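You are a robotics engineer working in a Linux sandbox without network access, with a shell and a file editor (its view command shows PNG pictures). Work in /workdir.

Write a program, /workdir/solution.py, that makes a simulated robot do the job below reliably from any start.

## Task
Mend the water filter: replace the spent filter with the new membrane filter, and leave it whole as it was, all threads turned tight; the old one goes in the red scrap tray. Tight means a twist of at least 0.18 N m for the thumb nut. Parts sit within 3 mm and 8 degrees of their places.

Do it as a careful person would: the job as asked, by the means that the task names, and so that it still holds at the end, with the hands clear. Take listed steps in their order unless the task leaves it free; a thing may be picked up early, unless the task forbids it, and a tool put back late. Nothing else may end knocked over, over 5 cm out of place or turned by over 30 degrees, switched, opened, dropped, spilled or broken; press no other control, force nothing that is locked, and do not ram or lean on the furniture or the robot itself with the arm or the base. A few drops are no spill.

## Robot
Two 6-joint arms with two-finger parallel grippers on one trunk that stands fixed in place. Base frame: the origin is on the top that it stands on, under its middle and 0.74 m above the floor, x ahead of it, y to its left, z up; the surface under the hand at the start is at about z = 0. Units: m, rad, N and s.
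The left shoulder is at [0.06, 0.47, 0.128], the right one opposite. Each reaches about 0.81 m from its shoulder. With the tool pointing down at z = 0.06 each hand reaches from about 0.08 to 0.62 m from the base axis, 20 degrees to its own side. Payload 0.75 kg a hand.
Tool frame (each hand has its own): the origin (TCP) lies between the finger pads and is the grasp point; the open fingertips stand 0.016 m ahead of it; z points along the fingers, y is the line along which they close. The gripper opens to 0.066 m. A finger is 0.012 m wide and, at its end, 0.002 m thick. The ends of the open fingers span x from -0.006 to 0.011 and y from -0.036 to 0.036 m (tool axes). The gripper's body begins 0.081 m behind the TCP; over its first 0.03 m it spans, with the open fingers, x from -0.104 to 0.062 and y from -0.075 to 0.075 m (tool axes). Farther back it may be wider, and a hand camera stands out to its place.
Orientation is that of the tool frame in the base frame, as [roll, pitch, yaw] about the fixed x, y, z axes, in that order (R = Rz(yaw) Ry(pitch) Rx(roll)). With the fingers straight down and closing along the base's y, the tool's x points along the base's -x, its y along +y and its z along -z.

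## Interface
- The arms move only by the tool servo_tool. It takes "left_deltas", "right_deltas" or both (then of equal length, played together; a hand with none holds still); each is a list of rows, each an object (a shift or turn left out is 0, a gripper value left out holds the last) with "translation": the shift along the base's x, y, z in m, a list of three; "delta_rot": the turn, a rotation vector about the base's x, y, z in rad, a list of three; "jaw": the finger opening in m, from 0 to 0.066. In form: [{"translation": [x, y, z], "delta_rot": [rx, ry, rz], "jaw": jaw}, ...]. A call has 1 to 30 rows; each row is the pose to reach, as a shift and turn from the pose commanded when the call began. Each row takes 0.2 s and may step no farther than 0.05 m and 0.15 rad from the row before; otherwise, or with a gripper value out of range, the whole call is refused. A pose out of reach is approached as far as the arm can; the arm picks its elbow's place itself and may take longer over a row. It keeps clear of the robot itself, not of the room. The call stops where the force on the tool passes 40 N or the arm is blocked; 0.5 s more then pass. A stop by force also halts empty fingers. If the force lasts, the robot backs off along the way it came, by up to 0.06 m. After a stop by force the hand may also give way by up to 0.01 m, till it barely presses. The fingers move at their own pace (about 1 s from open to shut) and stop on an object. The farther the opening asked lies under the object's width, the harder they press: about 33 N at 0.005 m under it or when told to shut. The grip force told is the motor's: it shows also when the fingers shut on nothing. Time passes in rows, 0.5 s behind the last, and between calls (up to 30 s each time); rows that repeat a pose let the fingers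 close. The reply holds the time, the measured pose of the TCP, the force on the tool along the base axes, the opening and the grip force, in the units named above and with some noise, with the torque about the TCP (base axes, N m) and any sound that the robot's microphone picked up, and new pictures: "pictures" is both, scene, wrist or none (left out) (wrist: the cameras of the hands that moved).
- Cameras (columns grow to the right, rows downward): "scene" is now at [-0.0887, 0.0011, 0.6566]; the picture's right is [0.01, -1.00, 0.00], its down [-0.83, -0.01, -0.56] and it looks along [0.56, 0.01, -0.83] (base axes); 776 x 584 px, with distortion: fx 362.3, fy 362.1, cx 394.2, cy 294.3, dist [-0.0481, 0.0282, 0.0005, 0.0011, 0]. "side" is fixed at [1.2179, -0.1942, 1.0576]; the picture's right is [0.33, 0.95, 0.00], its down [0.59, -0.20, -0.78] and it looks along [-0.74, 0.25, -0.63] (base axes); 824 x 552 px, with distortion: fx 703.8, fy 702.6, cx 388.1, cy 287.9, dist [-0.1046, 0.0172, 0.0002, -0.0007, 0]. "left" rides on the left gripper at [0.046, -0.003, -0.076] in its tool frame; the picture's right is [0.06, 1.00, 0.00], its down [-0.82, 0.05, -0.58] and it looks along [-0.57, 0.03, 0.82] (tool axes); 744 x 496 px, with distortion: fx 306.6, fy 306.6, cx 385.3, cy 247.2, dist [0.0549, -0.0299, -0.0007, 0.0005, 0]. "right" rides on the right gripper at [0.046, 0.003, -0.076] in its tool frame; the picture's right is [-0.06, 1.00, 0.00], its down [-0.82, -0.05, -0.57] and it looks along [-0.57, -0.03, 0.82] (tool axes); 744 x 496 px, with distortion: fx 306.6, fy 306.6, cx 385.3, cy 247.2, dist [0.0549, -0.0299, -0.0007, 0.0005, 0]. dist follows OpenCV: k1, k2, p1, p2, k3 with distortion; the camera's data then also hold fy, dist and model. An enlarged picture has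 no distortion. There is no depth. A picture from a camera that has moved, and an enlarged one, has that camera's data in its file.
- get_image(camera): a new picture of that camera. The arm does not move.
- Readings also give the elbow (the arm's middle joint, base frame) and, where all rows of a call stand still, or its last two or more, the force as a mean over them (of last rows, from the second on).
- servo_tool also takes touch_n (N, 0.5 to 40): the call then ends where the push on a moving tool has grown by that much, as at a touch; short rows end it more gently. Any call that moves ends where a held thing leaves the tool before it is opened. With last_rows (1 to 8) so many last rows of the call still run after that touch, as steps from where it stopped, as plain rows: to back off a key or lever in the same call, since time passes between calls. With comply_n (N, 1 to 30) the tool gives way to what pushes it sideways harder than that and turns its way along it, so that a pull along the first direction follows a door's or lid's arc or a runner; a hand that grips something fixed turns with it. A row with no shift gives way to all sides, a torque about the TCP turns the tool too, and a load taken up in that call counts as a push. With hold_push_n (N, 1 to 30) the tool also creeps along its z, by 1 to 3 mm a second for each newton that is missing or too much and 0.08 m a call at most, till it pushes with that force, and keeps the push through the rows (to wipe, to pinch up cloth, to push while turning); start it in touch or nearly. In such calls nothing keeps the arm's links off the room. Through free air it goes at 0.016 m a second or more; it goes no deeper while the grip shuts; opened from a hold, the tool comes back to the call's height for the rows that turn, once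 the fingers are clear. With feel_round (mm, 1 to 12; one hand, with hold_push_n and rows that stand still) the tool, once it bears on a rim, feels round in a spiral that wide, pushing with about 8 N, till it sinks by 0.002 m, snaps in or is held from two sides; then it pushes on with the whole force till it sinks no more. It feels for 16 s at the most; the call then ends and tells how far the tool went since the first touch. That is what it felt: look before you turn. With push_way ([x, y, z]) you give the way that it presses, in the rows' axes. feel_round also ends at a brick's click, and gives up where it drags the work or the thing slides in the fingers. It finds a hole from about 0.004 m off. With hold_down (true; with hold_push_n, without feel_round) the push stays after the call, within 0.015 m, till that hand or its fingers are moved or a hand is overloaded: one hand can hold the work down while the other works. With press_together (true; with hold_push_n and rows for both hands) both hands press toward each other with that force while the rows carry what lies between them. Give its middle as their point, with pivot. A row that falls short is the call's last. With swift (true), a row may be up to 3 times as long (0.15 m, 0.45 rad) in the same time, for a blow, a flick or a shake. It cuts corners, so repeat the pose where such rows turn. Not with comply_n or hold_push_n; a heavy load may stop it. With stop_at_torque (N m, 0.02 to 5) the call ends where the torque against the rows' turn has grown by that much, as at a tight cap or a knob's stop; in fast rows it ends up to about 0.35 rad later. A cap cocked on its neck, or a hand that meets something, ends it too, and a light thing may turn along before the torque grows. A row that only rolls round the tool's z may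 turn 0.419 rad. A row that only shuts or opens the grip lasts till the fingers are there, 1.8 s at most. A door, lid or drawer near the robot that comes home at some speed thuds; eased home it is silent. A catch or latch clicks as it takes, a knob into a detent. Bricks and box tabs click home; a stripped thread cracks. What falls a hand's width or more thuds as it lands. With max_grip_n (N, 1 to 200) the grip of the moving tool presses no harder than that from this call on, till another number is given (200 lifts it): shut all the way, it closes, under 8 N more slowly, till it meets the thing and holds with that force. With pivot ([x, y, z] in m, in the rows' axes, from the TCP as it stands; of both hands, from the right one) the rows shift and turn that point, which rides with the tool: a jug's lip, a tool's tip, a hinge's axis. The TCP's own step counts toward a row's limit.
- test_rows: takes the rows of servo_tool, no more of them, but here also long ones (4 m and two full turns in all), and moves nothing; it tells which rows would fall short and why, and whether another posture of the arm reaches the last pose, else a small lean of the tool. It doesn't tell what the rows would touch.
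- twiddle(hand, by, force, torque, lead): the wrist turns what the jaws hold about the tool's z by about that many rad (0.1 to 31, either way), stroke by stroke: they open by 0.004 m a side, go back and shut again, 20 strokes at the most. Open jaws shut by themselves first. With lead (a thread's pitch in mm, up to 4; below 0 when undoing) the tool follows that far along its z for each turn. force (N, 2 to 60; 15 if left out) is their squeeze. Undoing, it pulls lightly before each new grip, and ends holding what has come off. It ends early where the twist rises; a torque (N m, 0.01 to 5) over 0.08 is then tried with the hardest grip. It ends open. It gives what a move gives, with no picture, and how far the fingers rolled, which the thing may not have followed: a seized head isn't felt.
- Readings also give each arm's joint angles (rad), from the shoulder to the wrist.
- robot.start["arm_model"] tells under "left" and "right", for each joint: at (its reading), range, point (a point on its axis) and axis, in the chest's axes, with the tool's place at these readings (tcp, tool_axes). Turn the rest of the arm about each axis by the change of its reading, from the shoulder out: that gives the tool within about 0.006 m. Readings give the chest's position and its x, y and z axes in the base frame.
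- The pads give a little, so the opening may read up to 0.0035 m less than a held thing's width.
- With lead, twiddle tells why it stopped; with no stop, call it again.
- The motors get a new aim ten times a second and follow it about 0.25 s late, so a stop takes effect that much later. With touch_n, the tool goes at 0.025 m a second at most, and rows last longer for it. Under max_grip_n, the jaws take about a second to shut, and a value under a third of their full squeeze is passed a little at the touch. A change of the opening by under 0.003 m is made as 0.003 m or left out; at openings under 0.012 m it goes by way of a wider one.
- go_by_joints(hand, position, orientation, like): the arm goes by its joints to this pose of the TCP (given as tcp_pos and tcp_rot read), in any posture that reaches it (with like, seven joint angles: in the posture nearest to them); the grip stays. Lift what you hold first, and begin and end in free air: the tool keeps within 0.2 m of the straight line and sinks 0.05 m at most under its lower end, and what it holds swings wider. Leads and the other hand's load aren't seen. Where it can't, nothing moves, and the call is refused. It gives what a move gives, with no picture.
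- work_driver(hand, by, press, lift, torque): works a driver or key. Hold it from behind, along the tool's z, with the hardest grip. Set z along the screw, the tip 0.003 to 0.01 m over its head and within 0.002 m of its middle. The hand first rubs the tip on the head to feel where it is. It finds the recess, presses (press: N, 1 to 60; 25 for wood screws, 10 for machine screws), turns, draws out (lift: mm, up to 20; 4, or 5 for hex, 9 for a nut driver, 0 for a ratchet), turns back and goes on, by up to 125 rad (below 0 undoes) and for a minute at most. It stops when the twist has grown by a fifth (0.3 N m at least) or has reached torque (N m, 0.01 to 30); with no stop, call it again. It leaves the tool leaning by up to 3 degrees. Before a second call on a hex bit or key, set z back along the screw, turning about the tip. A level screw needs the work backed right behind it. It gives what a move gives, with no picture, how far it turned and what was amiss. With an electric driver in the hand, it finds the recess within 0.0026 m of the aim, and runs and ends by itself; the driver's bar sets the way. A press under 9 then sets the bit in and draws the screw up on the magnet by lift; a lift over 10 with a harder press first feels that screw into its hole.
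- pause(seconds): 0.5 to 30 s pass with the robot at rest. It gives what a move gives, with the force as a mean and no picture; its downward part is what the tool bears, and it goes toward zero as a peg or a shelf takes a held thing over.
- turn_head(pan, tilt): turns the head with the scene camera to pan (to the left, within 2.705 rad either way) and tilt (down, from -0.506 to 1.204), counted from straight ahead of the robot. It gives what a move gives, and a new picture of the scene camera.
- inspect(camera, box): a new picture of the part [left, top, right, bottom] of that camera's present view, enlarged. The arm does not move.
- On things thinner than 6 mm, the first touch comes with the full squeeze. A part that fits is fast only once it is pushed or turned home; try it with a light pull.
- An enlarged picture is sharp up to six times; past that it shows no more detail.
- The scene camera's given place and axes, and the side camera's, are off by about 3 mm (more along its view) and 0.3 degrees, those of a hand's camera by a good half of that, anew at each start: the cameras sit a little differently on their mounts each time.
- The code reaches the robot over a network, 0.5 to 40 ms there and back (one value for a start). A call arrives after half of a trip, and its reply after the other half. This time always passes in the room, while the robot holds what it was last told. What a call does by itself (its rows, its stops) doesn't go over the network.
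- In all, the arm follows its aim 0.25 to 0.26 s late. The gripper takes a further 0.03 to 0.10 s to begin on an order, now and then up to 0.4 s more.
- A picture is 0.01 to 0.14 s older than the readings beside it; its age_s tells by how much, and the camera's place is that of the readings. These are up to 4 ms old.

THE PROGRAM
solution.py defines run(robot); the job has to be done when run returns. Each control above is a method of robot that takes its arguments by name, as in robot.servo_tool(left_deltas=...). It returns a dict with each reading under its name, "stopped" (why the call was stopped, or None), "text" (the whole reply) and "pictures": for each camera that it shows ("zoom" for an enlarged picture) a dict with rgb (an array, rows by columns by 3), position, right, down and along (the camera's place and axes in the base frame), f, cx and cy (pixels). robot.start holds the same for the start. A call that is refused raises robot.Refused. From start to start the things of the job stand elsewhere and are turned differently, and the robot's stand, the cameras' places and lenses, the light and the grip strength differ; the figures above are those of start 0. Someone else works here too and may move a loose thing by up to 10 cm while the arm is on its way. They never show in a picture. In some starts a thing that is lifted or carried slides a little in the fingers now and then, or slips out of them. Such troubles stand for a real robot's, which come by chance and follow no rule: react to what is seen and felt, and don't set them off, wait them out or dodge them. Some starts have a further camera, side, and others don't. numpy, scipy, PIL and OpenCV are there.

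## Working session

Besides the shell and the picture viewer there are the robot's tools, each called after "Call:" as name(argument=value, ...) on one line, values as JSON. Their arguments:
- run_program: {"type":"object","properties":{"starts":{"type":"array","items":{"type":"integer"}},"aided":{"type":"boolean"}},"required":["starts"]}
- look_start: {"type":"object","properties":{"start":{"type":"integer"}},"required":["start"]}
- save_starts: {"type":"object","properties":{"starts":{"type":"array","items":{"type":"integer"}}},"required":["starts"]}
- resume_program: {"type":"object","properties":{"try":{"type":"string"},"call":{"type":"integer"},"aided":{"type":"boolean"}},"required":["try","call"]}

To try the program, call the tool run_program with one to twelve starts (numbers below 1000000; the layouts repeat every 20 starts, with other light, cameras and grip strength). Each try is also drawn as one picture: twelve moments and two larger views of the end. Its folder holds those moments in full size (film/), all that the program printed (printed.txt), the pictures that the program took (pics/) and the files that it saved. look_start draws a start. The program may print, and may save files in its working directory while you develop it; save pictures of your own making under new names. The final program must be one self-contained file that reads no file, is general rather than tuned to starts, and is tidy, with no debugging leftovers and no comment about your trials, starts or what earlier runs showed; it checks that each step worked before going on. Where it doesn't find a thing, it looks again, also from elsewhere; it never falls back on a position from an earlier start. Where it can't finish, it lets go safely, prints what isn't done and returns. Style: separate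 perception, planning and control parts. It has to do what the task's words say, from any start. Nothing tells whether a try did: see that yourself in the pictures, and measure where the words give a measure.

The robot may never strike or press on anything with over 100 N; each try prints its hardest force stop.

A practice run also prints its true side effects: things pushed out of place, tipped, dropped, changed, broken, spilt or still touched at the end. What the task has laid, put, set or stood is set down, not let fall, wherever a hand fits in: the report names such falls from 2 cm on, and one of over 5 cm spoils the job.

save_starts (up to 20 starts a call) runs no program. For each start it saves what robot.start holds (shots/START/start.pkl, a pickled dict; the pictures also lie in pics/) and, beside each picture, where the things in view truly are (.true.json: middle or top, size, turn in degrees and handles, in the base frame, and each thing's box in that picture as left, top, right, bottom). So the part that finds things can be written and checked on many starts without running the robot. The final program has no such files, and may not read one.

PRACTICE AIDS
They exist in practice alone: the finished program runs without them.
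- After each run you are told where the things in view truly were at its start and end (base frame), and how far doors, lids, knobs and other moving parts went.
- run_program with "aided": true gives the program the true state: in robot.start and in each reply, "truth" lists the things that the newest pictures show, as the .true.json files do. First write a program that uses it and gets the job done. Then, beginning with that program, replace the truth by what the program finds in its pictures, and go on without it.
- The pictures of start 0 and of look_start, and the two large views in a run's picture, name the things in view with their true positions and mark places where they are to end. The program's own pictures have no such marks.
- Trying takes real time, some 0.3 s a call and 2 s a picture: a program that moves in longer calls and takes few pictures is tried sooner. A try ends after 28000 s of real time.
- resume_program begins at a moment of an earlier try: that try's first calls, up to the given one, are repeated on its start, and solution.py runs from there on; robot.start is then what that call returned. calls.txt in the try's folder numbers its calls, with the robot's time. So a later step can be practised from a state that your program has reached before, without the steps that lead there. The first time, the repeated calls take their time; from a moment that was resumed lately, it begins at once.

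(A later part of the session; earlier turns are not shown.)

```bash
cd /workdir && cat src/e_arm.py src/f_plan.py
```

```text
# ======================================================================================
# Control: the soft arms. Their readings are corrected by what the hand cameras show
# ======================================================================================

JOINTS = [0, 1, 3, 4, 5, 6]
BASE, SHOULDER, ELBOW, FOREARM, WRIST, ROLL = range(6)
STIFFNESS = np.array([45.0, 125.0, 225.0, 10.0, 37.0, 10.0])
LEAST_ELBOW, LEAST_WRIST, ROLL_RANGE = 0.3, 0.35, 2.9
WIDE_OPEN, FULL_GRIP = 0.066, 200.0
ROW_TIME, MOST_ROWS = 0.2, 30


class Trouble(Exception):
    """A step that did not work."""


class Chain:
    """The joints of one arm, with what is wrong in them: joint zeros, link lengths and a local rest."""

    SPREAD = np.r_[[3 * DEG] * 6, [5 * MM] * 3, [1.5 * MM] * 9, [0.7 * MM] * 3, [0.15 * DEG] * 3]
    LOCAL = slice(18, 24)

    def __init__(self, model, chest, sign):
        self.sign = sign
        self.zero = np.array(model["at"])[JOINTS]
        self.limits = np.array(model["range"])[JOINTS]
        self.points = apply(chest, np.array(model["point"])[JOINTS])
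        self.axes = unit(np.array(model["axis"])[JOINTS]) @ chest[:3, :3].T
        self.tool = chest @ pose(model["tcp"], Rotation.from_matrix(np.array(model["tool_axes"]).T).as_matrix())
        self.errors = np.zeros(len(self.SPREAD))
        self.cover = np.diag(self.SPREAD ** 2)

    def forward(self, joints, true=True):
        """The tool's pose, and how it changes with each error (the first six: with each joint)."""
        errors = self.errors if true else np.zeros_like(self.errors)
        rotation, shift = np.eye(3), errors[6:9].copy()
        points, axes, links = [], [], [rotation]
        for number, angle in enumerate(joints + errors[:6] - self.zero):
            points.append(rotation @ self.points[number] + shift)
            axes.append(rotation @ self.axes[number])
            rotation = rotation @ turn(self.axes[number] * angle)
            shift = points[-1] - rotation @ self.points[number]
            if number in (1, 2, 5):
                shift = shift + rotation @ errors[6 + 3 * len(links):9 + 3 * len(links)]
                links.append(rotation)
        tool = pose(shift, rotation) @ self.tool
        axes = np.array(axes)
        slopes = np.hstack([np.vstack([np.cross(axes, tool[:3, 3] - points).T, axes.T]),
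                            np.vstack([np.hstack(links), np.zeros((3, 12))]), np.eye(6)])
        return nudged(tool, errors[self.LOCAL]), slopes

    def solve(self, goal, joints, true=True):
        """The joint angles near the given ones that put the tool at the goal, or None."""
        for _ in range(25):
            tool, slopes = self.forward(joints, true)
            miss, slopes = difference(goal, tool), slopes[:, :6]
            if norm(miss) < 2e-6:
                return joints
            step = np.linalg.solve(slopes.T @ slopes + 1e-6 * np.eye(6), slopes.T @ miss)
            joints = joints + step * min(1.0, 0.35 / np.abs(step).max())
        return None

    def posture(self, goal, near=None):
        """Comfortable joint angles for a goal, or None."""
        if near is None:
            azimuth = np.arctan2(*(goal[:3, 3] - self.points[BASE])[1::-1])
            near = np.array([-self.sign * azimuth, 0.3, 1.1, 0, 1.5, self.sign * wrapped(heading_of(goal) - azimuth)])
        joints = self.solve(goal, near)
        if joints is None or joints[ELBOW] < LEAST_ELBOW or joints[WRIST] < LEAST_WRIST:
            return None
        return joints if np.all(np.abs(joints - self.limits.mean(axis=1)) < np.ptp(self.limits, axis=1) / 2 - 0.05) else None

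    def line(self, start, joints, goal, count):
        """Poses and joint angles along a straight line, eased in and out; None if out of reach."""
        last = self.posture(goal, joints if norm(difference(goal, start)[3:]) < 0.5 else None)
        last = self.posture(goal) if last is None else last
        if last is None:
            return None
        spin = self.sign * (last[ROLL] - joints[ROLL] - last[BASE] + joints[BASE])
        spin += wrapped(yaw_of(goal[:3, :3] @ start[:3, :3].T) - spin)
        tip = turn_vector(turn(-EZ * spin) @ goal[:3, :3] @ start[:3, :3].T)
        path = []
        for share in np.sin(np.linspace(0, np.pi / 2, count + 1)[1:]) ** 2:
            tool = pose(start[:3, 3] + share * (goal - start)[:3, 3],
                        turn(EZ * spin * share) @ turn(tip * share) @ start[:3, :3])
            found = self.solve(tool, path[-1][1] if path else joints)
            if found is None or np.any((found < self.limits[:, 0]) | (found > self.limits[:, 1])):
                return None
            path.append((tool, found))
        return path

    def travel(self, joints_moved):
        """The local rest is forgotten as the arm leaves the place where it was seen."""
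        keep = np.ones(len(self.errors))
        keep[self.LOCAL] = np.exp(-0.03 - 1.5 * norm(joints_moved[:5]) - 0.4 * abs(joints_moved[5]))
        self.errors = self.errors * keep
        self.cover = self.cover * np.outer(keep, keep) + np.diag((1 - keep ** 2) * self.SPREAD ** 2)

    def doubt(self, joints):
        """How far the tool may be from where it is believed: metres and radians."""
        slopes = self.forward(joints)[1]
        variance = np.diag(slopes @ self.cover @ slopes.T)
        return np.sqrt(variance[:3].max()), np.sqrt(variance[3:].max())

    def learn(self, joints, seen, cover):
        """Takes in that the tool was seen at this pose (an iterated Kalman step)."""
        before = self.errors
        for _ in range(3):
            tool, slopes = self.forward(joints)
            gain = self.cover @ slopes.T @ np.linalg.inv(slopes @ self.cover @ slopes.T + cover)
            self.errors = before + gain @ (difference(seen, tool) + slopes @ (self.errors - before))
        self.cover = self.cover - gain @ slopes @ self.cover
        self.cover = (self.cover + self.cover.T) / 2


class Lag:
    """How far the joints stay behind their aims: by a sag under load, and by friction against their way."""

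    SAG = np.array([0, 0.049, 0.018, 0, 0, 0])
    FRICTION = np.array([2.5, 17.5, 4.7, 1.7, 3.3, 3.0]) * 1e-3
    SCATTER = np.array([1.5, 2.0, 3.0, 2.2, 2.3, 2.4]) * 1e-3
    DRIFT = np.array([0.1, 1.0, 0.5, 0.5, 0.5, 0.2]) * 1e-3

    def __init__(self):
        self.bias, self.friction = np.zeros(6), self.FRICTION.copy()
        self.cover = np.array([np.diag([4 * drift, 0.25 * friction]) ** 2
                               for drift, friction in zip(self.DRIFT, self.FRICTION)])

    def expected(self, slopes, way):
        return self.SAG * slopes[2, :6] + self.bias + self.friction * way

    def new_load(self):
        self.cover[:, 0, 0] += (5 * self.DRIFT) ** 2

    def learn(self, way, surprise):
        """Takes in by how much the joints that moved stayed further behind than expected."""
        for joint in np.flatnonzero((way != 0) & (np.abs(surprise) < 0.03)):
            cover = self.cover[joint] + np.diag([self.DRIFT[joint], 0.03 * self.FRICTION[joint]]) ** 2
            row = np.array([1, way[joint]])
            gain = cover @ row / (row @ cover @ row + self.SCATTER[joint] ** 2)
            self.bias[joint] += gain[0] * surprise[joint]
            self.friction[joint] = max(self.friction[joint] + gain[1] * surprise[joint], 0)
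            self.cover[joint] = cover - np.outer(gain, row @ cover)


class Arm:
    """Moves one hand. Poses are true ones; the joints' lag and wanted forces are fed forward."""

    def __init__(self, robot, side):
        self.robot, self.side = robot, side
        self.sign = 1 if side == "left" else -1
        chest = pose(robot.start["chest position"], np.array(robot.start["chest axes"]).T)
        self.chain = Chain(robot.start["arm_model"][side], chest, self.sign)
        self.lag = Lag()
        self.joints = np.array(robot.start[f"{side}_joint angles"])[JOINTS]
        self.read(robot.start)
        self.aim = self.joints.copy()
        self.told_mount = inverse(self.told(self.joints)) @ View(robot.start["pictures"][side]).told

    @property
    def pose(self):
        return self.chain.forward(self.joints)[0]

    def told(self, joints):
        return self.chain.forward(joints, true=False)[0]

    def read(self, reply):
        value = lambda name: np.array(reply[f"{self.side}_{name}"], float)
        told = pose(value("tcp_pos"), Rotation.from_euler("xyz", value("tcp_rot")).as_matrix())
        self.take(told, value("joint angles")[JOINTS], 0.05)
        self.force, self.torque = value("force"), value("torque")
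        self.width = float(value("grip_width"))
        self.stopped = reply.get("stopped")
        self.heard = str(reply.get("heard") or "")
        if self.stopped:
            self.aim = self.joints.copy()

    def take(self, told, joints, trust):
        """Sets the joint angles from a told pose; the angles given count as much as 'trust' says."""
        tool, slopes = self.chain.forward(joints, true=False)
        weights = np.r_[1, 1, 1, 0.15, 0.15, 0.15]
        slopes = slopes[:, :6] * weights[:, None]
        miss = difference(told, tool) * weights
        joints = joints + np.linalg.solve(slopes.T @ slopes + trust ** 2 * np.eye(6), slopes.T @ miss)
        self.chain.travel(joints - self.joints)
        self.joints = joints

    def picture(self):
        view = View(self.robot.get_image(camera=self.side)["pictures"][self.side])
        self.take(view.told @ inverse(self.told_mount), self.joints, 0.005)
        return view

    def aim_for(self, joints, way=0.0):
        return joints + self.lag.expected(self.chain.forward(joints)[1], way)

    def anchor(self):
        """Gives the motors a known aim, from which all later rows count. The hand must be in free air."""
        aim = self.aim_for(self.joints)
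        told = self.told(aim)
        self.read(self.robot.go_by_joints(hand=self.side, position=told[:3, 3].tolist(),
                                          orientation=Rotation.from_matrix(told[:3, :3]).as_euler("xyz").tolist()))
        self.aim = self.aim if self.stopped else aim

    def play(self, aims, jaw=None, **options):
        """Sends joint aims to the motors as rows of tool poses, in steps that the rows allow."""
        steps = []
        for last, aim in zip([self.aim] + aims, aims):
            step = difference(self.told(aim), self.told(last))
            if np.abs(aim - last)[:ROLL].max() < 1e-9:
                count = abs(aim - last)[ROLL] / 0.41
            else:
                count = max(norm(step[:3]) / 0.045, norm(step[3:]) / 0.135, abs(aim - last)[ROLL] / 0.2)
            count = max(int(np.ceil(count)), 1)
            steps += [last + (aim - last) * (k + 1) / count for k in range(count)]
        for batch in np.array_split(steps, -(-len(steps) // MOST_ROWS)):
            base = self.told(self.aim)
            rows = [difference(self.told(aim), base) for aim in batch]
            rows = [{"translation": row[:3].tolist(), "delta_rot": row[3:].tolist()} for row in rows]
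            if jaw is not None:
                rows[0]["jaw"] = float(np.clip(jaw, 0, WIDE_OPEN))
            reply = self.robot.servo_tool(**{f"{self.side}_deltas": rows}, **options)
            self.aim = batch[-1]
            self.read(reply)
            if self.stopped:
                return

    def follow(self, path, jaw=None, free=True):
        """Runs through joint angles; each aim leads by the friction of the joints that move."""
        aims, reached, way = [], self.joints, np.zeros(6)
        for joints in path:
            moving = np.abs(joints - reached) > 6e-4
            way = np.where(moving, np.sign(joints - reached), way)
            reached = np.where(moving, joints, reached)
            aims.append(self.aim_for(reached, way))
        before = self.joints
        self.play(aims + aims[-1:], jaw)
        if free and not self.stopped:
            self.lag.learn(way * (np.abs(self.joints - before) > 1.5e-3), reached - self.joints)

    def path_to(self, goal, speed, start=None):
        """Poses and joint angles, one for each row, along a straight line from (pose, joints) to the goal."""
        tool, joints = start or (self.pose, self.joints)
        last = self.chain.posture(goal)
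        swing = max(norm(difference(goal, tool)[3:]), 0 if last is None else abs(last - joints)[ROLL])
        count = int(np.ceil(max(norm((goal - tool)[:3, 3]) / (speed * ROW_TIME), swing / 0.1, 1)))
        return self.chain.line(tool, joints, goal, count + (count > 1))

    def move(self, goal, speed=0.05, jaw=None, free=True):
        path = self.path_to(goal, speed)
        if path is None:
            raise Trouble(f"the {self.side} hand cannot reach {goal[:3, 3].round(3)}")
        self.follow([joints for _, joints in path], jaw, free)

    def miss(self, goal, point, tolerance):
        """How far a point of the tool and its axes are from the goal, in tolerances, and the slopes of that."""
        tool, slopes = self.chain.forward(self.joints)
        slopes = slopes[:, :6].copy()
        slopes[:3] += np.cross(slopes[3:].T, tool[:3, :3] @ point).T
        return difference(goal @ pose(point), tool @ pose(point)) / tolerance, slopes / tolerance[:, None]

    def settle(self, goal, point, tolerance, tries=6):
        """Small corrections, by as few joints as will do, till a point of the tool is where the goal has it.
        Tells whether it already was."""
        for attempt in range(tries):
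            miss, slopes = self.miss(goal, point, tolerance)
            if max(norm(miss[:2]), abs(miss[2]), norm(miss[3:5]), abs(miss[5])) < 1:
                return attempt == 0
            choices = []
            for used in itertools.product((0, 1), repeat=6):
                columns = slopes * used
                step = np.linalg.solve(columns.T @ columns + np.eye(6) / 0.05 ** 2, columns.T @ miss)
                scatter = np.sum((columns * Lag.SCATTER) ** 2)
                choices.append((norm(miss - columns @ step) ** 2 + 0.5 * scatter + 1e3 * (not any(used)), step))
            self.follow([self.joints + min(choices, key=lambda choice: choice[0])[1]])
        return False

    def pushing(self, force):
        """The aim at which the tool pushes with this force. The shoulder drives and the other joints brace."""
        strain = self.chain.forward(self.joints)[1][:3, :6].T @ force / STIFFNESS
        return self.aim_for(self.joints, np.eye(6)[SHOULDER] * np.sign(strain)) + strain

    def push(self, force, rows=2):
        """Builds up a force. Where nothing resists, the tool moves on by about 2 mm for each newton."""
        start, aim = self.pushing(force * 1e-3), self.pushing(force)
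        self.play([start + (aim - start) * (k + 1) / rows for k in range(rows)] + [aim])

    def grip(self, width, squeeze=FULL_GRIP):
        """Takes the strain off the joints and moves the fingers."""
        rest = self.aim_for(self.joints)
        if np.abs(rest - self.aim).max() > 2e-3:
            self.play([rest])
        self.play([self.aim], width, max_grip_n=squeeze)

    def roll(self, angle, force=np.zeros(3), **options):
        """Turns the last joint alone to this angle, while the tool pushes with a force."""
        start = self.pushing(force)
        self.play([start, np.r_[start[:ROLL], angle]], **options)


def pointing_down(heading):
    """A tool rotation with the fingers straight down. At heading 0 the hand's camera looks ahead."""
    return turn(EZ * heading) @ np.diag([-1.0, 1.0, -1.0])


def heading_of(tool):
    return float(np.arctan2(-tool[0, 1], tool[1, 1]))


# ======================================================================================
# Planning: grips, free ways, and places to put parts down
# ======================================================================================

PAD = np.array([0.0025, 0.0, 0.009])
FINGER_ROOM = 0.016
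HOVER = 0.045
TRAVEL_SPEED, TRAVEL_ROOM = 0.13, 0.015


def keep_outs(scene):
    """The robot's own mast and shoulders, and whatever stands beyond the board."""
    robot = [Round([(0.062, 0), (0.062, 0.04)], "hidden", pose((0.02, 0, 0)), False),
             Round([(0.04, 0), (0.04, 0.8)], "hidden", pose((0.015, 0, 0)), False)]
    robot += [Round([(0.10, 0), (0.10, 0.2)], "hidden", pose((0.06, 0.47 * sign, 0)), False) for sign in (-1, 1)]
    beyond = block(0.6, 1.6, 0, 0.28, "hidden", (MAT_SIZE[0] / 2 + 0.32, 0), False)
    return [Body("robot", robot), Body("beyond the board", [beyond], scene.board.place)]


def across(first, second, height):
    """The upright frame midway between two points, with its y along the line to the first."""
    middle, line = (first + second) / 2, first - second
    return upright((*middle[:2], height), np.arctan2(-line[0], line[1]))


class Planner:
    def __init__(self, scene, arm):
        self.scene, self.arm = scene, arm
        self.rack_points = scene.rack.skin()

    def load(self, opening, part=None, hold=None):
        """What moves with the tool, as bodies in the tool's frame."""
        bodies = [Body("hand", gripper_solids() + finger_bulk(opening))]
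        return bodies + ([Body(part.name, part.solids, hold)] if part else [])

    def clearance(self, tools, load, without=(), ground=True, also=()):
        """The least distance from the load to anything else, for each pose of the tool."""
        things = [part for part in self.scene.parts if part.state in (FITTED, LOOSE) and part not in without]
        things += also
        points = np.vstack([apply(self.scene.rack.place, self.rack_points)]
                           + [apply(part.place, part.points) for part in things])
        corners = np.vstack([apply(body.place, body.skin(0.04)) for body in load])
        walls = keep_outs(self.scene) + [self.scene.board] * ground
        least = []
        for tool in tools:
            near = apply(inverse(tool), points[norm(points - tool[:3, 3]) < 0.25])
            least.append(min([body.distance(near).min(initial=1.0) for body in load]
                             + [wall.distance(apply(tool, corners)).min() for wall in walls]))
        return np.array(least)

    def reaches(self, tool, lift):
        return all(self.arm.chain.posture(raised(tool, height)) is not None for height in (lift, 0))

    def within_reach(self, tool):
        """The pose, drawn towards the shoulder as far as is needed to reach it."""
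        inwards = unit((self.arm.chain.points[BASE] - tool[:3, 3]) * (1, 1, 0))
        nearer = (shifted(tool, inwards * distance) for distance in np.arange(0, 0.12, 0.015))
        return next((trial for trial in nearer if self.arm.chain.posture(trial) is not None), tool)

    def grip(self, part, places, heading, lift=HOVER, leans=range(0, 45, 5)):
        """The tool's pose in the part's frame that serves at all these places. It leans as little as
        it can, and at the last place its camera looks as nearly along the heading as it can."""
        turns = np.arange(0, 360, 15) if part.round else (90, 270)
        options = [(abs(lean) + 3 * (lean < 0) + 0.2 * abs(wrapped(yaw_of(places[-1]) + way * DEG - heading)) / DEG,
                    way * DEG, lean * DEG) for way in turns for lean in {*leans, *(-np.array(leans))}]
        load = self.load(part.grasp.width + FINGER_ROOM)
        for _, way, lean in sorted(options):
            grip = pose(EZ * part.grasp.height, pointing_down(way) @ turn(-EY * lean)) @ pose(-PAD)
            tools = [place @ grip for place in places]
            if all(self.reaches(tool, lift) for tool in tools) and self.roomy(tools, load, part):
                return grip
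        raise Trouble(f"the {self.arm.side} hand has no grip on the {part.name}")

    def roomy(self, tools, load, part):
        """Whether the gripper's body has room at these poses, and the fingers just above them."""
        body = [Body("gripper", gripper_solids())]
        return (self.clearance(tools, body).min() > 0.008
                and self.clearance([raised(tool, 0.008) for tool in tools], load, [part], False).min() > 0.002)

    def route(self, goal, load, without=()):
        """Joint angles that take the load to the goal: straight, over the top, or in front of the rack."""
        start = self.arm.pose
        room = min(TRAVEL_ROOM, 0.75 * self.clearance([start, goal], load, without).min())
        options = [[goal]]
        for rise in (-1.0, 0.0, 0.03, 0.06, 0.10, 0.15, 0.20):
            height = max(start[2, 3], goal[2, 3]) + rise
            high = [self.within_reach(raised(tool, max(height - tool[2, 3], 0))) for tool in (start, goal)]
            options += [[high[0], goal], [high[1], goal], high + [goal]]
            for lane in self.scene.rack.place[0, 3] - np.array([0.072, 0.10, 0.13]):
                ahead = [shifted(tool, EX * min(lane - tool[0, 3], 0)) for tool in high]
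                options += [[high[0], *ahead, high[1], goal], [high[0], ahead[0], high[1], goal],
                            [high[0], ahead[1], high[1], goal]]
        known = {}
        length = lambda stops: sum(0.03 * (step > MM) + step for step in
                                   norm(np.diff([tool[:3, 3] for tool in [start] + stops], axis=0)))
        for stops in sorted(options, key=length):
            path = [(start, self.arm.joints)]
            for stop in stops:
                if stop is not goal and norm(difference(stop, path[-1][0])) < MM:
                    continue
                key = (path[-1][0].round(5).tobytes(), stop.round(5).tobytes())
                if key not in known:
                    line = self.arm.path_to(stop, TRAVEL_SPEED, path[-1])
                    clear = line and self.clearance([tool for tool, _ in line], load, without).min() >= room
                    known[key] = line if clear else None
                if known[key] is None:
                    break
                path += known[key] + known[key][-1:] * (stop is not goal)
            else:
                return [joints for _, joints in path[1:]]
        raise Trouble(f"the {self.arm.side} hand has no free way to {goal[:3, 3].round(3)}")

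    def parking(self, part, grip, taken=()):
        """A free place for a part where this grip can set it down; 'taken' are things yet to be put down."""
        scene = self.scene
        liked = apply(scene.rack.place, part.lay_by)
        others = [scene.rack, scene.ring(), *taken, *scene.loose(), *keep_outs(scene)]
        outline = part.points[::max(len(part.points) // 60, 1)]
        options = []
        for x, y, spin in grid(np.arange(-0.24, 0.12, 0.01), np.arange(-0.45, 0.46, 0.01),
                               [0] if part is scene.bar else [0, -np.pi / 2, np.pi / 2]):
            place = scene.board.place @ upright((x, y, 0), spin)
            margins = scene.mat_margin(apply(place, outline))
            if margins.min() > 0.006 or margins.max() < -0.025:
                place[2, 3] = MAT_TOP * (margins.min() > 0)
                hard_to_see = margins.min() < 0 and part.material != "black"
                options.append((norm(place[:2, 3] - liked[:2]) + 0.01 * abs(spin) + 0.4 * hard_to_see, len(options), place))
        load = self.load(part.grasp.width + FINGER_ROOM)
        for _, _, place in sorted(options):
            points, tool = apply(place, outline), place @ grip
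            if (all(thing.distance(points).min() > 0.018 for thing in others) and self.reaches(tool, 2 * HOVER)
                    and self.clearance([tool], load, ground=False, also=taken)[0] > 0.014):
                return place
        raise Trouble(f"there is no room to put the {part.name} down")
```

```bash
cd /workdir && cat src/g_hand.py src/h_job.py
```

```text
# ======================================================================================
# Control: a hand that sees. It looks, takes, carries, lines up and lets go
# ======================================================================================

def tolerance(aside, height, tilt, spin):
    return np.array([aside * MM, aside * MM, height * MM, tilt * DEG, tilt * DEG, spin * DEG])


ROUGH, FINE = tolerance(1.2, 1.2, 1.5, 1.5), tolerance(0.5, 0.8, 1.0, 1.0)
SEEN_COVER = np.diag([0.05 * MM] * 3 + [0.03 * DEG] * 3) ** 2


class Missing(Trouble):
    """A part is not where it was thought to be."""

    def __init__(self, part, how):
        super().__init__(f"the {part.name} {how}")
        self.part = part


class Hand:
    def __init__(self, robot, side, scene):
        self.side, self.scene = side, scene
        self.arm = Arm(robot, side)
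        self.planner = Planner(scene, self.arm)
        self.mount = self.arm.told_mount
        self.held, self.hold = None, None
        self.view, self.fingers, self.outlines = None, None, []

    def calibrate(self):
        """Finds how the camera sits on the hand from its picture of the open fingers."""
        view = self.arm.picture()
        view.place = self.arm.told_mount.copy()
        fingers = Body("fingers", finger_solids(self.arm.width, traced=True))
        freedom = Freedom([view], view.place, [2 * MM, 2 * MM, 3 * MM] + [0.2 * DEG] * 3)
        if agreement(fit([(view, [fingers])], [freedom], (16, 8, 4, 2)), [fingers])[0] > 0.5:
            self.mount = view.place
        self.locate(view)

    def look(self, *parts):
        """Takes a picture, and corrects the hand's place, the held part's and these parts' by it."""
        return self.locate(self.arm.picture(), parts)

    def locate(self, view, parts=()):
        scene, chain = self.scene, self.arm.chain
        self.view, self.fingers = view, Body("fingers", finger_solids(self.arm.width))
        riders = [view, self.fingers] + [self.held] * (self.held is not None)
        bodies = scene.bodies() + [self.fingers]
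        fixed = [body for body in bodies if body not in riders]
        before = [body.place for body in fixed]
        shift, spin = chain.doubt(self.arm.joints)
        for search in (1.0, 3.0):
            self.ride(self.arm.pose)
            if spin * search > 0.8 * DEG:
                coarse_turn(view, bodies, 3 * spin * search)
                self.ride(view.place @ inverse(self.mount))
            freedoms = [Freedom(riders, self.fingers.place, np.repeat([shift, spin], 3) * search),
                        scene.rack_freedom(scene.rack_doubt * search)]
            freedoms += [self.freedom_of(part, part in parts) for part in scene.parts
                         if part.state == LOOSE or part is self.held or part in parts]
            self.outlines = fit([(view, bodies)], freedoms, (24, 12, 6, 3) if shift * search > 2 * MM else (12, 6, 3))
            share, count = agreement(self.outlines, fixed)
            if share > 0.5 and count > 50:
                chain.learn(self.arm.joints, self.fingers.place, SEEN_COVER)
                self.hold = self.held and inverse(self.fingers.place) @ self.held.place
                scene.rack_doubt = 0.5 * MM
                return True
            for body, place in zip(fixed, before):
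                body.place = place
        self.ride(self.arm.pose)
        return False

    def ride(self, tool):
        """Puts all that moves with the hand where it is at this pose of the tool."""
        self.fingers.place, self.view.place = tool, tool @ self.mount
        if self.held:
            self.held.place = tool @ self.hold

    def freedom_of(self, part, wanted):
        if part is self.held:
            tool = self.fingers.place
            return Freedom([part], tool @ pose(PAD), [1.0 * MM, 0.5 * MM, 1.0 * MM, 1 * DEG, 2 * DEG, 1 * DEG])
        if part.state == LOOSE:
            doubt = 4 * MM if wanted else 0.5 * MM
            return level_freedom([part], part.centre, doubt, 0 if part.round else 12 * doubt)
        if part in self.scene.in_slots():
            return Freedom([part], part.place, [0.5 * MM, 0.5 * MM, 0, 0.2 * DEG, 0.2 * DEG, 0])
        climb = 0 if part in self.scene.studs.values() else 1 * MM
        return Freedom([part], part.place, [0.5 * MM, 0.5 * MM, climb, 0, 0, 0 if part.round else 0.3 * DEG])

    def sees(self, part):
        share, count = agreement(self.outlines, [part])
        return share > 0.4 and count >= 12

    def where(self):
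        """The place of the held part."""
        self.held.place = self.arm.pose @ self.hold
        return self.held.place

    def go(self, goal, jaw=None):
        """Travels to a pose of the tool, clear of everything."""
        load = self.planner.load(max(self.arm.width, jaw or 0), self.held, self.hold)
        self.arm.follow(self.planner.route(goal, load), jaw)
        self.check()
        if self.arm.stopped:
            raise Trouble(f"the {self.side} arm was stopped: {self.arm.stopped}")

    def rest(self):
        goal = pose((0.24, 0.37 * self.arm.sign, 0.30), pointing_down(0))
        if norm((goal - self.arm.pose)[:3, 3]) > 0.03:
            self.go(goal)

    def check(self):
        """Makes sure that the held part is still between the fingers."""
        part = self.held
        if part and abs(self.arm.width - part.grasp.width + 0.003) > 0.006:
            self.where()
            self.held, self.hold, part.state = None, None, LOST
            raise Missing(part, "is not in the fingers")

    def steer(self, goal, point, within, *parts):
        """Looks and corrects till a point of the tool is where goal() has it; goal() uses the last look."""
        for _ in range(4):
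            seen = self.look(*parts)
            miss = np.abs(self.arm.miss(goal(), point, within)[0]).max()
            if miss > 8:
                self.arm.move(goal())
            else:
                self.arm.settle(goal(), point, within)
                self.check()
                if seen and miss < 4:
                    return
        if not seen:
            raise Trouble(f"the {self.side} hand's camera does not show the work")

    def surround(self, part, grip):
        """Brings the open fingers down on both sides of a part."""
        goal = lambda height: raised(part.place @ grip, height)
        above = part.top - part.grasp.height + 0.011
        self.go(goal(HOVER), part.grasp.width + FINGER_ROOM)
        if not (self.look(part) and self.sees(part)):
            raise Missing(part, "is not seen in its place")
        self.arm.move(goal(above), 0.08)
        self.steer(lambda: goal(above), PAD, ROUGH, part)
        if not self.sees(part):
            raise Missing(part, "is not seen under the fingers")
        self.arm.move(goal(0))
        self.arm.settle(goal(0), PAD, FINE)

    def close_on(self, part, squeeze=FULL_GRIP):
        self.arm.grip(0, squeeze)
        self.arm.lag.new_load()
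        hold = inverse(self.arm.pose) @ part.place
        self.held, self.hold = part, shifted(hold, -EY * apply(hold, EZ * part.grasp.height)[1])
        part.state = HELD
        self.check()

    def take(self, part, grip):
        self.surround(part, grip)
        self.close_on(part)

    def lift(self, height, free=True):
        self.arm.move(raised(self.arm.pose, height), free=free)
        self.check()

    def open(self, state):
        part = self.held
        self.where()
        self.arm.grip(part.grasp.width + FINGER_ROOM)
        self.arm.lag.new_load()
        self.held, self.hold, part.state = None, None, state

    def retreat(self):
        """Draws the open fingers up and away, as far as the arm reaches."""
        tool = self.arm.pose
        for goal in (raised(tool, HOVER), tool @ pose(-EZ * HOVER), raised(tool, HOVER / 2)):
            if self.arm.path_to(goal, 0.08):
                return self.arm.move(goal, 0.08)

    def carry(self, place):
        self.go(place @ inverse(self.hold))

    def line_up(self, place, point, within, *parts):
        """Brings a point of the held part to where place() has it."""
        self.steer(lambda: place() @ inverse(self.hold), apply(self.hold, point), within, *parts)

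    def set_down(self, place):
        """Sets the held part on a flat top, lets go, and sees where it stands."""
        part = self.held
        self.carry(raised(place, HOVER))
        self.look()
        self.arm.move(raised(place, 0.005) @ inverse(self.hold))
        self.line_up(lambda: raised(place, 0.005), np.zeros(3), ROUGH)
        for _ in range(4):
            before = self.where()[2, 3]
            self.arm.push(-3 * EZ)
            if before - self.where()[2, 3] < 2 * MM:
                break
        self.open(LOOSE)
        part.place = upright((*part.place[:2, 3], place[2, 3]), yaw_of(part.place))
        self.retreat()
        self.look(part)


# ======================================================================================
# The job
# ======================================================================================

UNDO_PULL, THREAD_PUSH = 3.0, 2.0
RUNNING_GRIP = 12.0
TIGHT_TWIST = 0.30


class Job:
    def __init__(self, robot):
        self.robot = robot
        self.scene = Scene()
        self.hands = {side: Hand(robot, side, self.scene) for side in SIDES}
        self.bar_room = []

    def steps(self):
        return [("look the kit over", self.prepare, ()),
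                ("pull the right pipe link off", self.pull_link, ("right",)),
                ("pull the left pipe link off", self.pull_link, ("left",)),
                ("unscrew the left thumb nut", self.unscrew_nut, ("left",)),
                ("unscrew the right thumb nut", self.unscrew_nut, ("right",)),
                ("lift the clamp bar off", self.lift_bar, ()),
                ("put the spent filter in the scrap tray", self.scrap_filter, ()),
                ("put the new filter in", self.fit_filter, ()),
                ("put the clamp bar back", self.fit_bar, ()),
                ("screw the right thumb nut on", self.screw_nut, ("right",)),
                ("tighten the right thumb nut", self.tighten_nut, ("right",)),
                ("screw the left thumb nut on", self.screw_nut, ("left",)),
                ("tighten the left thumb nut", self.tighten_nut, ("left",)),
                ("push the left pipe link on", self.fit_link, ("left",)),
                ("push the right pipe link on", self.fit_link, ("right",)),
                ("clear the hands", self.clear_hands, ())]

    def use(self, side):
        """The hand of this side, with the other one out of its way."""
        self.hands["left" if side == "right" else "right"].rest()
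        return self.hands[side]

    def clear_hands(self):
        for hand in self.hands.values():
            hand.rest()

    def overview(self):
        return View(self.robot.get_image(camera="scene")["pictures"]["scene"])

    def prepare(self):
        scene = self.scene
        if not scene.survey(self.overview()):
            raise Trouble("the rack is not seen")
        for hand in self.hands.values():
            hand.calibrate()
            hand.arm.anchor()
            hand.rest()
            hand.look()
        view = self.overview()
        scene.register(view)
        for part in (scene.tray, scene.fresh):
            if not scene.find(view, part, scene.board.place[:3, 3], 0.42):
                raise Trouble(f"the {part.name} is not seen")
        scene.read_label(view)
        planner = self.hands["right"].planner
        grip = planner.grip(scene.bar, [scene.bar.place], np.pi / 2, 0.06)
        self.bar_room = [scene.bar.stand_in(planner.parking(scene.bar, grip))]

    def park(self, hand):
        scene, part = self.scene, hand.held
        if part.round:
            hand.hold = hand.hold @ upright((0, 0, 0), heading_of(hand.arm.pose) - yaw_of(hand.where()))
        taken = [scene.spent.stand_in(scene.tray.place)] + self.bar_room * (part is not scene.bar)
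        hand.set_down(hand.planner.parking(part, inverse(hand.hold), taken))

    def pull_link(self, side):
        hand, link = self.use(side), self.scene.links[side]
        hand.take(link, hand.planner.grip(link, [link.place], -hand.arm.sign * np.pi / 2))
        seated = hand.where()
        self.scene.rack_doubt = 2 * MM
        for force in (4, 7, 10, 13, 16):
            hand.arm.push(force * EZ)
            hand.check()
            if hand.where()[2, 3] > seated[2, 3] + 0.006:
                break
        else:
            raise Trouble(f"the {link.name} does not come off")
        hand.arm.move(raised(seated, 0.035) @ inverse(hand.hold))
        hand.look()
        self.park(hand)

    def over_stud(self, side, height):
        """The tool's pose on the stud's axis, with the pads at a nut that is this high; the roll stays."""
        place = (*self.scene.studs[side].place[:2, 3], height + self.scene.nuts[side].grasp.height)
        return pose(place, pointing_down(heading_of(self.hands[side].arm.pose))) @ pose(-EZ * PAD[2])

    def wind_back(self, side, clockwise):
        """Turns the open fingers round the nut to where the next stroke begins, and centres them."""
        hand, nut = self.hands[side], self.scene.nuts[side]
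        hand.arm.roll(hand.arm.sign * (1 if clockwise else -1) * ROLL_RANGE)
        hand.steer(lambda: self.over_stud(side, nut.place[2, 3]), EZ * PAD[2], FINE, nut)

    def reach_nut(self, side):
        hand, nut = self.use(side), self.scene.nuts[side]
        grip = pose(EZ * nut.grasp.height, pointing_down(-yaw_of(nut.place))) @ pose(-EZ * PAD[2])
        hand.surround(nut, grip)
        return hand, nut

    def unscrew_nut(self, side):
        hand, nut = self.reach_nut(side)
        arm = hand.arm
        for _ in range(24):
            self.wind_back(side, clockwise=False)
            hand.close_on(nut)
            before = hand.where()[2, 3]
            arm.roll(arm.sign * ROLL_RANGE, UNDO_PULL * EZ)
            arm.push(5 * EZ)
            hand.check()
            if hand.where()[2, 3] > before + 0.006:
                break
            hand.open(FITTED)
            nut.place = upright((*self.scene.studs[side].place[:2, 3], before + THREAD_LEAD * ROLL_RANGE / np.pi))
        else:
            raise Trouble(f"the {nut.name} does not come off")
        arm.move(self.over_stud(side, STUD_TOP + 0.025))
        hand.look()
        self.park(hand)

    def draw_out(self, hand, height):
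        """Lifts the held part straight out of its seat, and makes sure that it comes."""
        start = hand.where()
        self.scene.rack_doubt = 2 * MM
        for rise in np.linspace(0, height, 4)[1:]:
            hand.arm.move(raised(start, rise) @ inverse(hand.hold), 0.03, free=False)
            hand.check()
            if hand.where()[2, 3] < start[2, 3] + rise - 0.009:
                raise Trouble(f"the {hand.held.name} is stuck")
        hand.look()

    def lift_bar(self):
        hand, bar = self.use("right"), self.scene.bar
        hand.take(bar, hand.planner.grip(bar, [bar.place], np.pi / 2, 0.06))
        self.draw_out(hand, 0.045)
        self.park(hand)

    def scrap_filter(self):
        hand, spent, tray = self.use("left"), self.scene.spent, self.scene.tray
        hand.take(spent, hand.planner.grip(spent, [spent.place], -np.pi / 3))
        self.draw_out(hand, 0.04)
        hand.set_down(upright(tray.place[:3, 3] + EZ * TRAY_FLOOR, yaw_of(spent.place)))

    def insert(self, hand, place, entry, point, within, force, *parts):
        """Lines the held part up over its seat, place(), and lets it down into it. It begins to enter
        at the height 'entry' above the seat."""
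        depth = lambda: hand.where()[2, 3] - place()[2, 3]
        hand.carry(raised(place(), entry + 0.03))
        hand.look(*parts)
        for aside in np.array([(0, 0), (0, 0), (1, 0), (-1, 0), (0, 1), (0, -1)]) * MM:
            above = lambda: shifted(place(), (*aside, entry + 0.0025))
            hand.arm.move(above() @ inverse(hand.hold), free=depth() > entry)
            hand.line_up(above, point, within, *parts)
            self.scene.rack_doubt = 1 * MM
            for _ in range(12):
                before = depth()
                hand.arm.push(-force * EZ)
                hand.check()
                if before - depth() < 0.7 * MM:
                    break
                if 0.003 < depth() < entry - 0.004:
                    hand.arm.move(raised(place(), max(depth() - 0.008, 0.002)) @ inverse(hand.hold), free=False)
            if depth() < entry - 0.003:
                return
        raise Trouble(f"the {hand.held.name} does not go in")

    def fit_filter(self):
        scene, hand = self.scene, self.use("right")
        fresh = scene.fresh
        hand.take(fresh, hand.planner.grip(fresh, [fresh.place, scene.seat_of(fresh)], 0.0, 0.055))
        hand.lift(0.045, free=False)
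        hand.look()
        self.insert(hand, lambda: scene.seat_of(fresh), BASE_TOP - FOOT_Z, np.zeros(3), tolerance(0.7, 1, 0.7, 1.5), 3)
        hand.open(FITTED)
        hand.retreat()
        hand.look(fresh)

    def fit_bar(self):
        scene, hand = self.scene, self.use("right")
        bar, studs = scene.bar, list(scene.studs.values())
        place = lambda: across(studs[0].place[:3, 3], studs[1].place[:3, 3], BAR_Z)
        hand.take(bar, hand.planner.grip(bar, [bar.place, place()], np.pi / 2, 0.06))
        hand.lift(0.045, free=False)
        hand.look()
        self.insert(hand, place, STUD_TOP - BAR_Z, np.zeros(3), tolerance(0.5, 1, 0.4, 0.2), 3)
        hand.open(FITTED)
        hand.retreat()
        hand.look(bar)

    def screw_nut(self, side):
        scene, hand = self.scene, self.use(side)
        nut, stud, arm = scene.nuts[side], scene.studs[side], hand.arm
        nut.place = upright(nut.place[:3, 3])
        hand.take(nut, hand.planner.grip(nut, [nut.place], 0.0, leans=[0]) @ pose(EX * PAD[0]))
        hand.lift(0.045, free=False)
        place = lambda height: upright((*stud.place[:2, 3], height), yaw_of(hand.where()))
        hand.carry(shifted(place(STUD_TOP + 0.03), -0.03 * EX))
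        hand.look(stud)
        hand.carry(place(STUD_TOP + 0.02))
        arm.roll(arm.sign * ROLL_RANGE)
        hand.look()
        arm.move(place(STUD_TOP + 0.002) @ inverse(hand.hold))
        hand.line_up(lambda: place(STUD_TOP + 0.002), np.zeros(3), tolerance(0.4, 0.8, 0.8, 20))
        for _ in range(3):
            before = hand.where()[2, 3]
            arm.push(-3 * EZ)
            if before - hand.where()[2, 3] < MM:
                break
        for _ in range(24):
            arm.grip(0, RUNNING_GRIP)
            arm.roll(-arm.sign * ROLL_RANGE, -THREAD_PUSH * EZ, stop_at_torque=0.1)
            stopped = arm.stopped
            hand.open(FITTED)
            nut.place = upright((*stud.place[:2, 3], nut.place[2, 3]))
            if stopped and nut.place[2, 3] < NUT_Z + 0.002:
                return
            self.wind_back(side, clockwise=True)
            hand.close_on(nut, RUNNING_GRIP)
        raise Trouble(f"the {nut.name} does not run down")

    def tighten_nut(self, side):
        hand, nut = self.hands[side], self.scene.nuts[side]
        arm = hand.arm
        self.wind_back(side, clockwise=True)
        hand.close_on(nut)
        for _ in range(60):
            arm.play([arm.aim - np.eye(6)[ROLL] * arm.sign * 0.015])
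            twist = (arm.sign * (arm.joints - arm.aim)[ROLL] - arm.lag.friction[ROLL]) * STIFFNESS[ROLL]
            if twist > TIGHT_TWIST:
                break
        hand.open(FITTED)
        hand.retreat()
        hand.look(nut)

    def fit_link(self, side):
        scene, hand = self.scene, self.use(side)
        link = scene.links[side]
        pair = scene.in_slots()[:2] if side == "left" else scene.in_slots()[2:]
        place = lambda: across(*(apply(part.place, EZ * FILTER_HEIGHT) for part in pair), LINK_Z)
        hand.take(link, hand.planner.grip(link, [link.place, place()], -hand.arm.sign * np.pi / 2))
        hand.lift(0.045, free=False)
        hand.look()
        self.insert(hand, place, FOOT_Z + FILTER_HEIGHT - LINK_Z, np.zeros(3), tolerance(0.4, 0.8, 0.7, 0.6), 3, *pair)
        for force in (6, 10, 14, 18, 23, 28):
            hand.arm.push(-force * EZ)
            if hand.arm.heard:
                break
        hand.open(FITTED)
        hand.retreat()
        hand.look(link)
```

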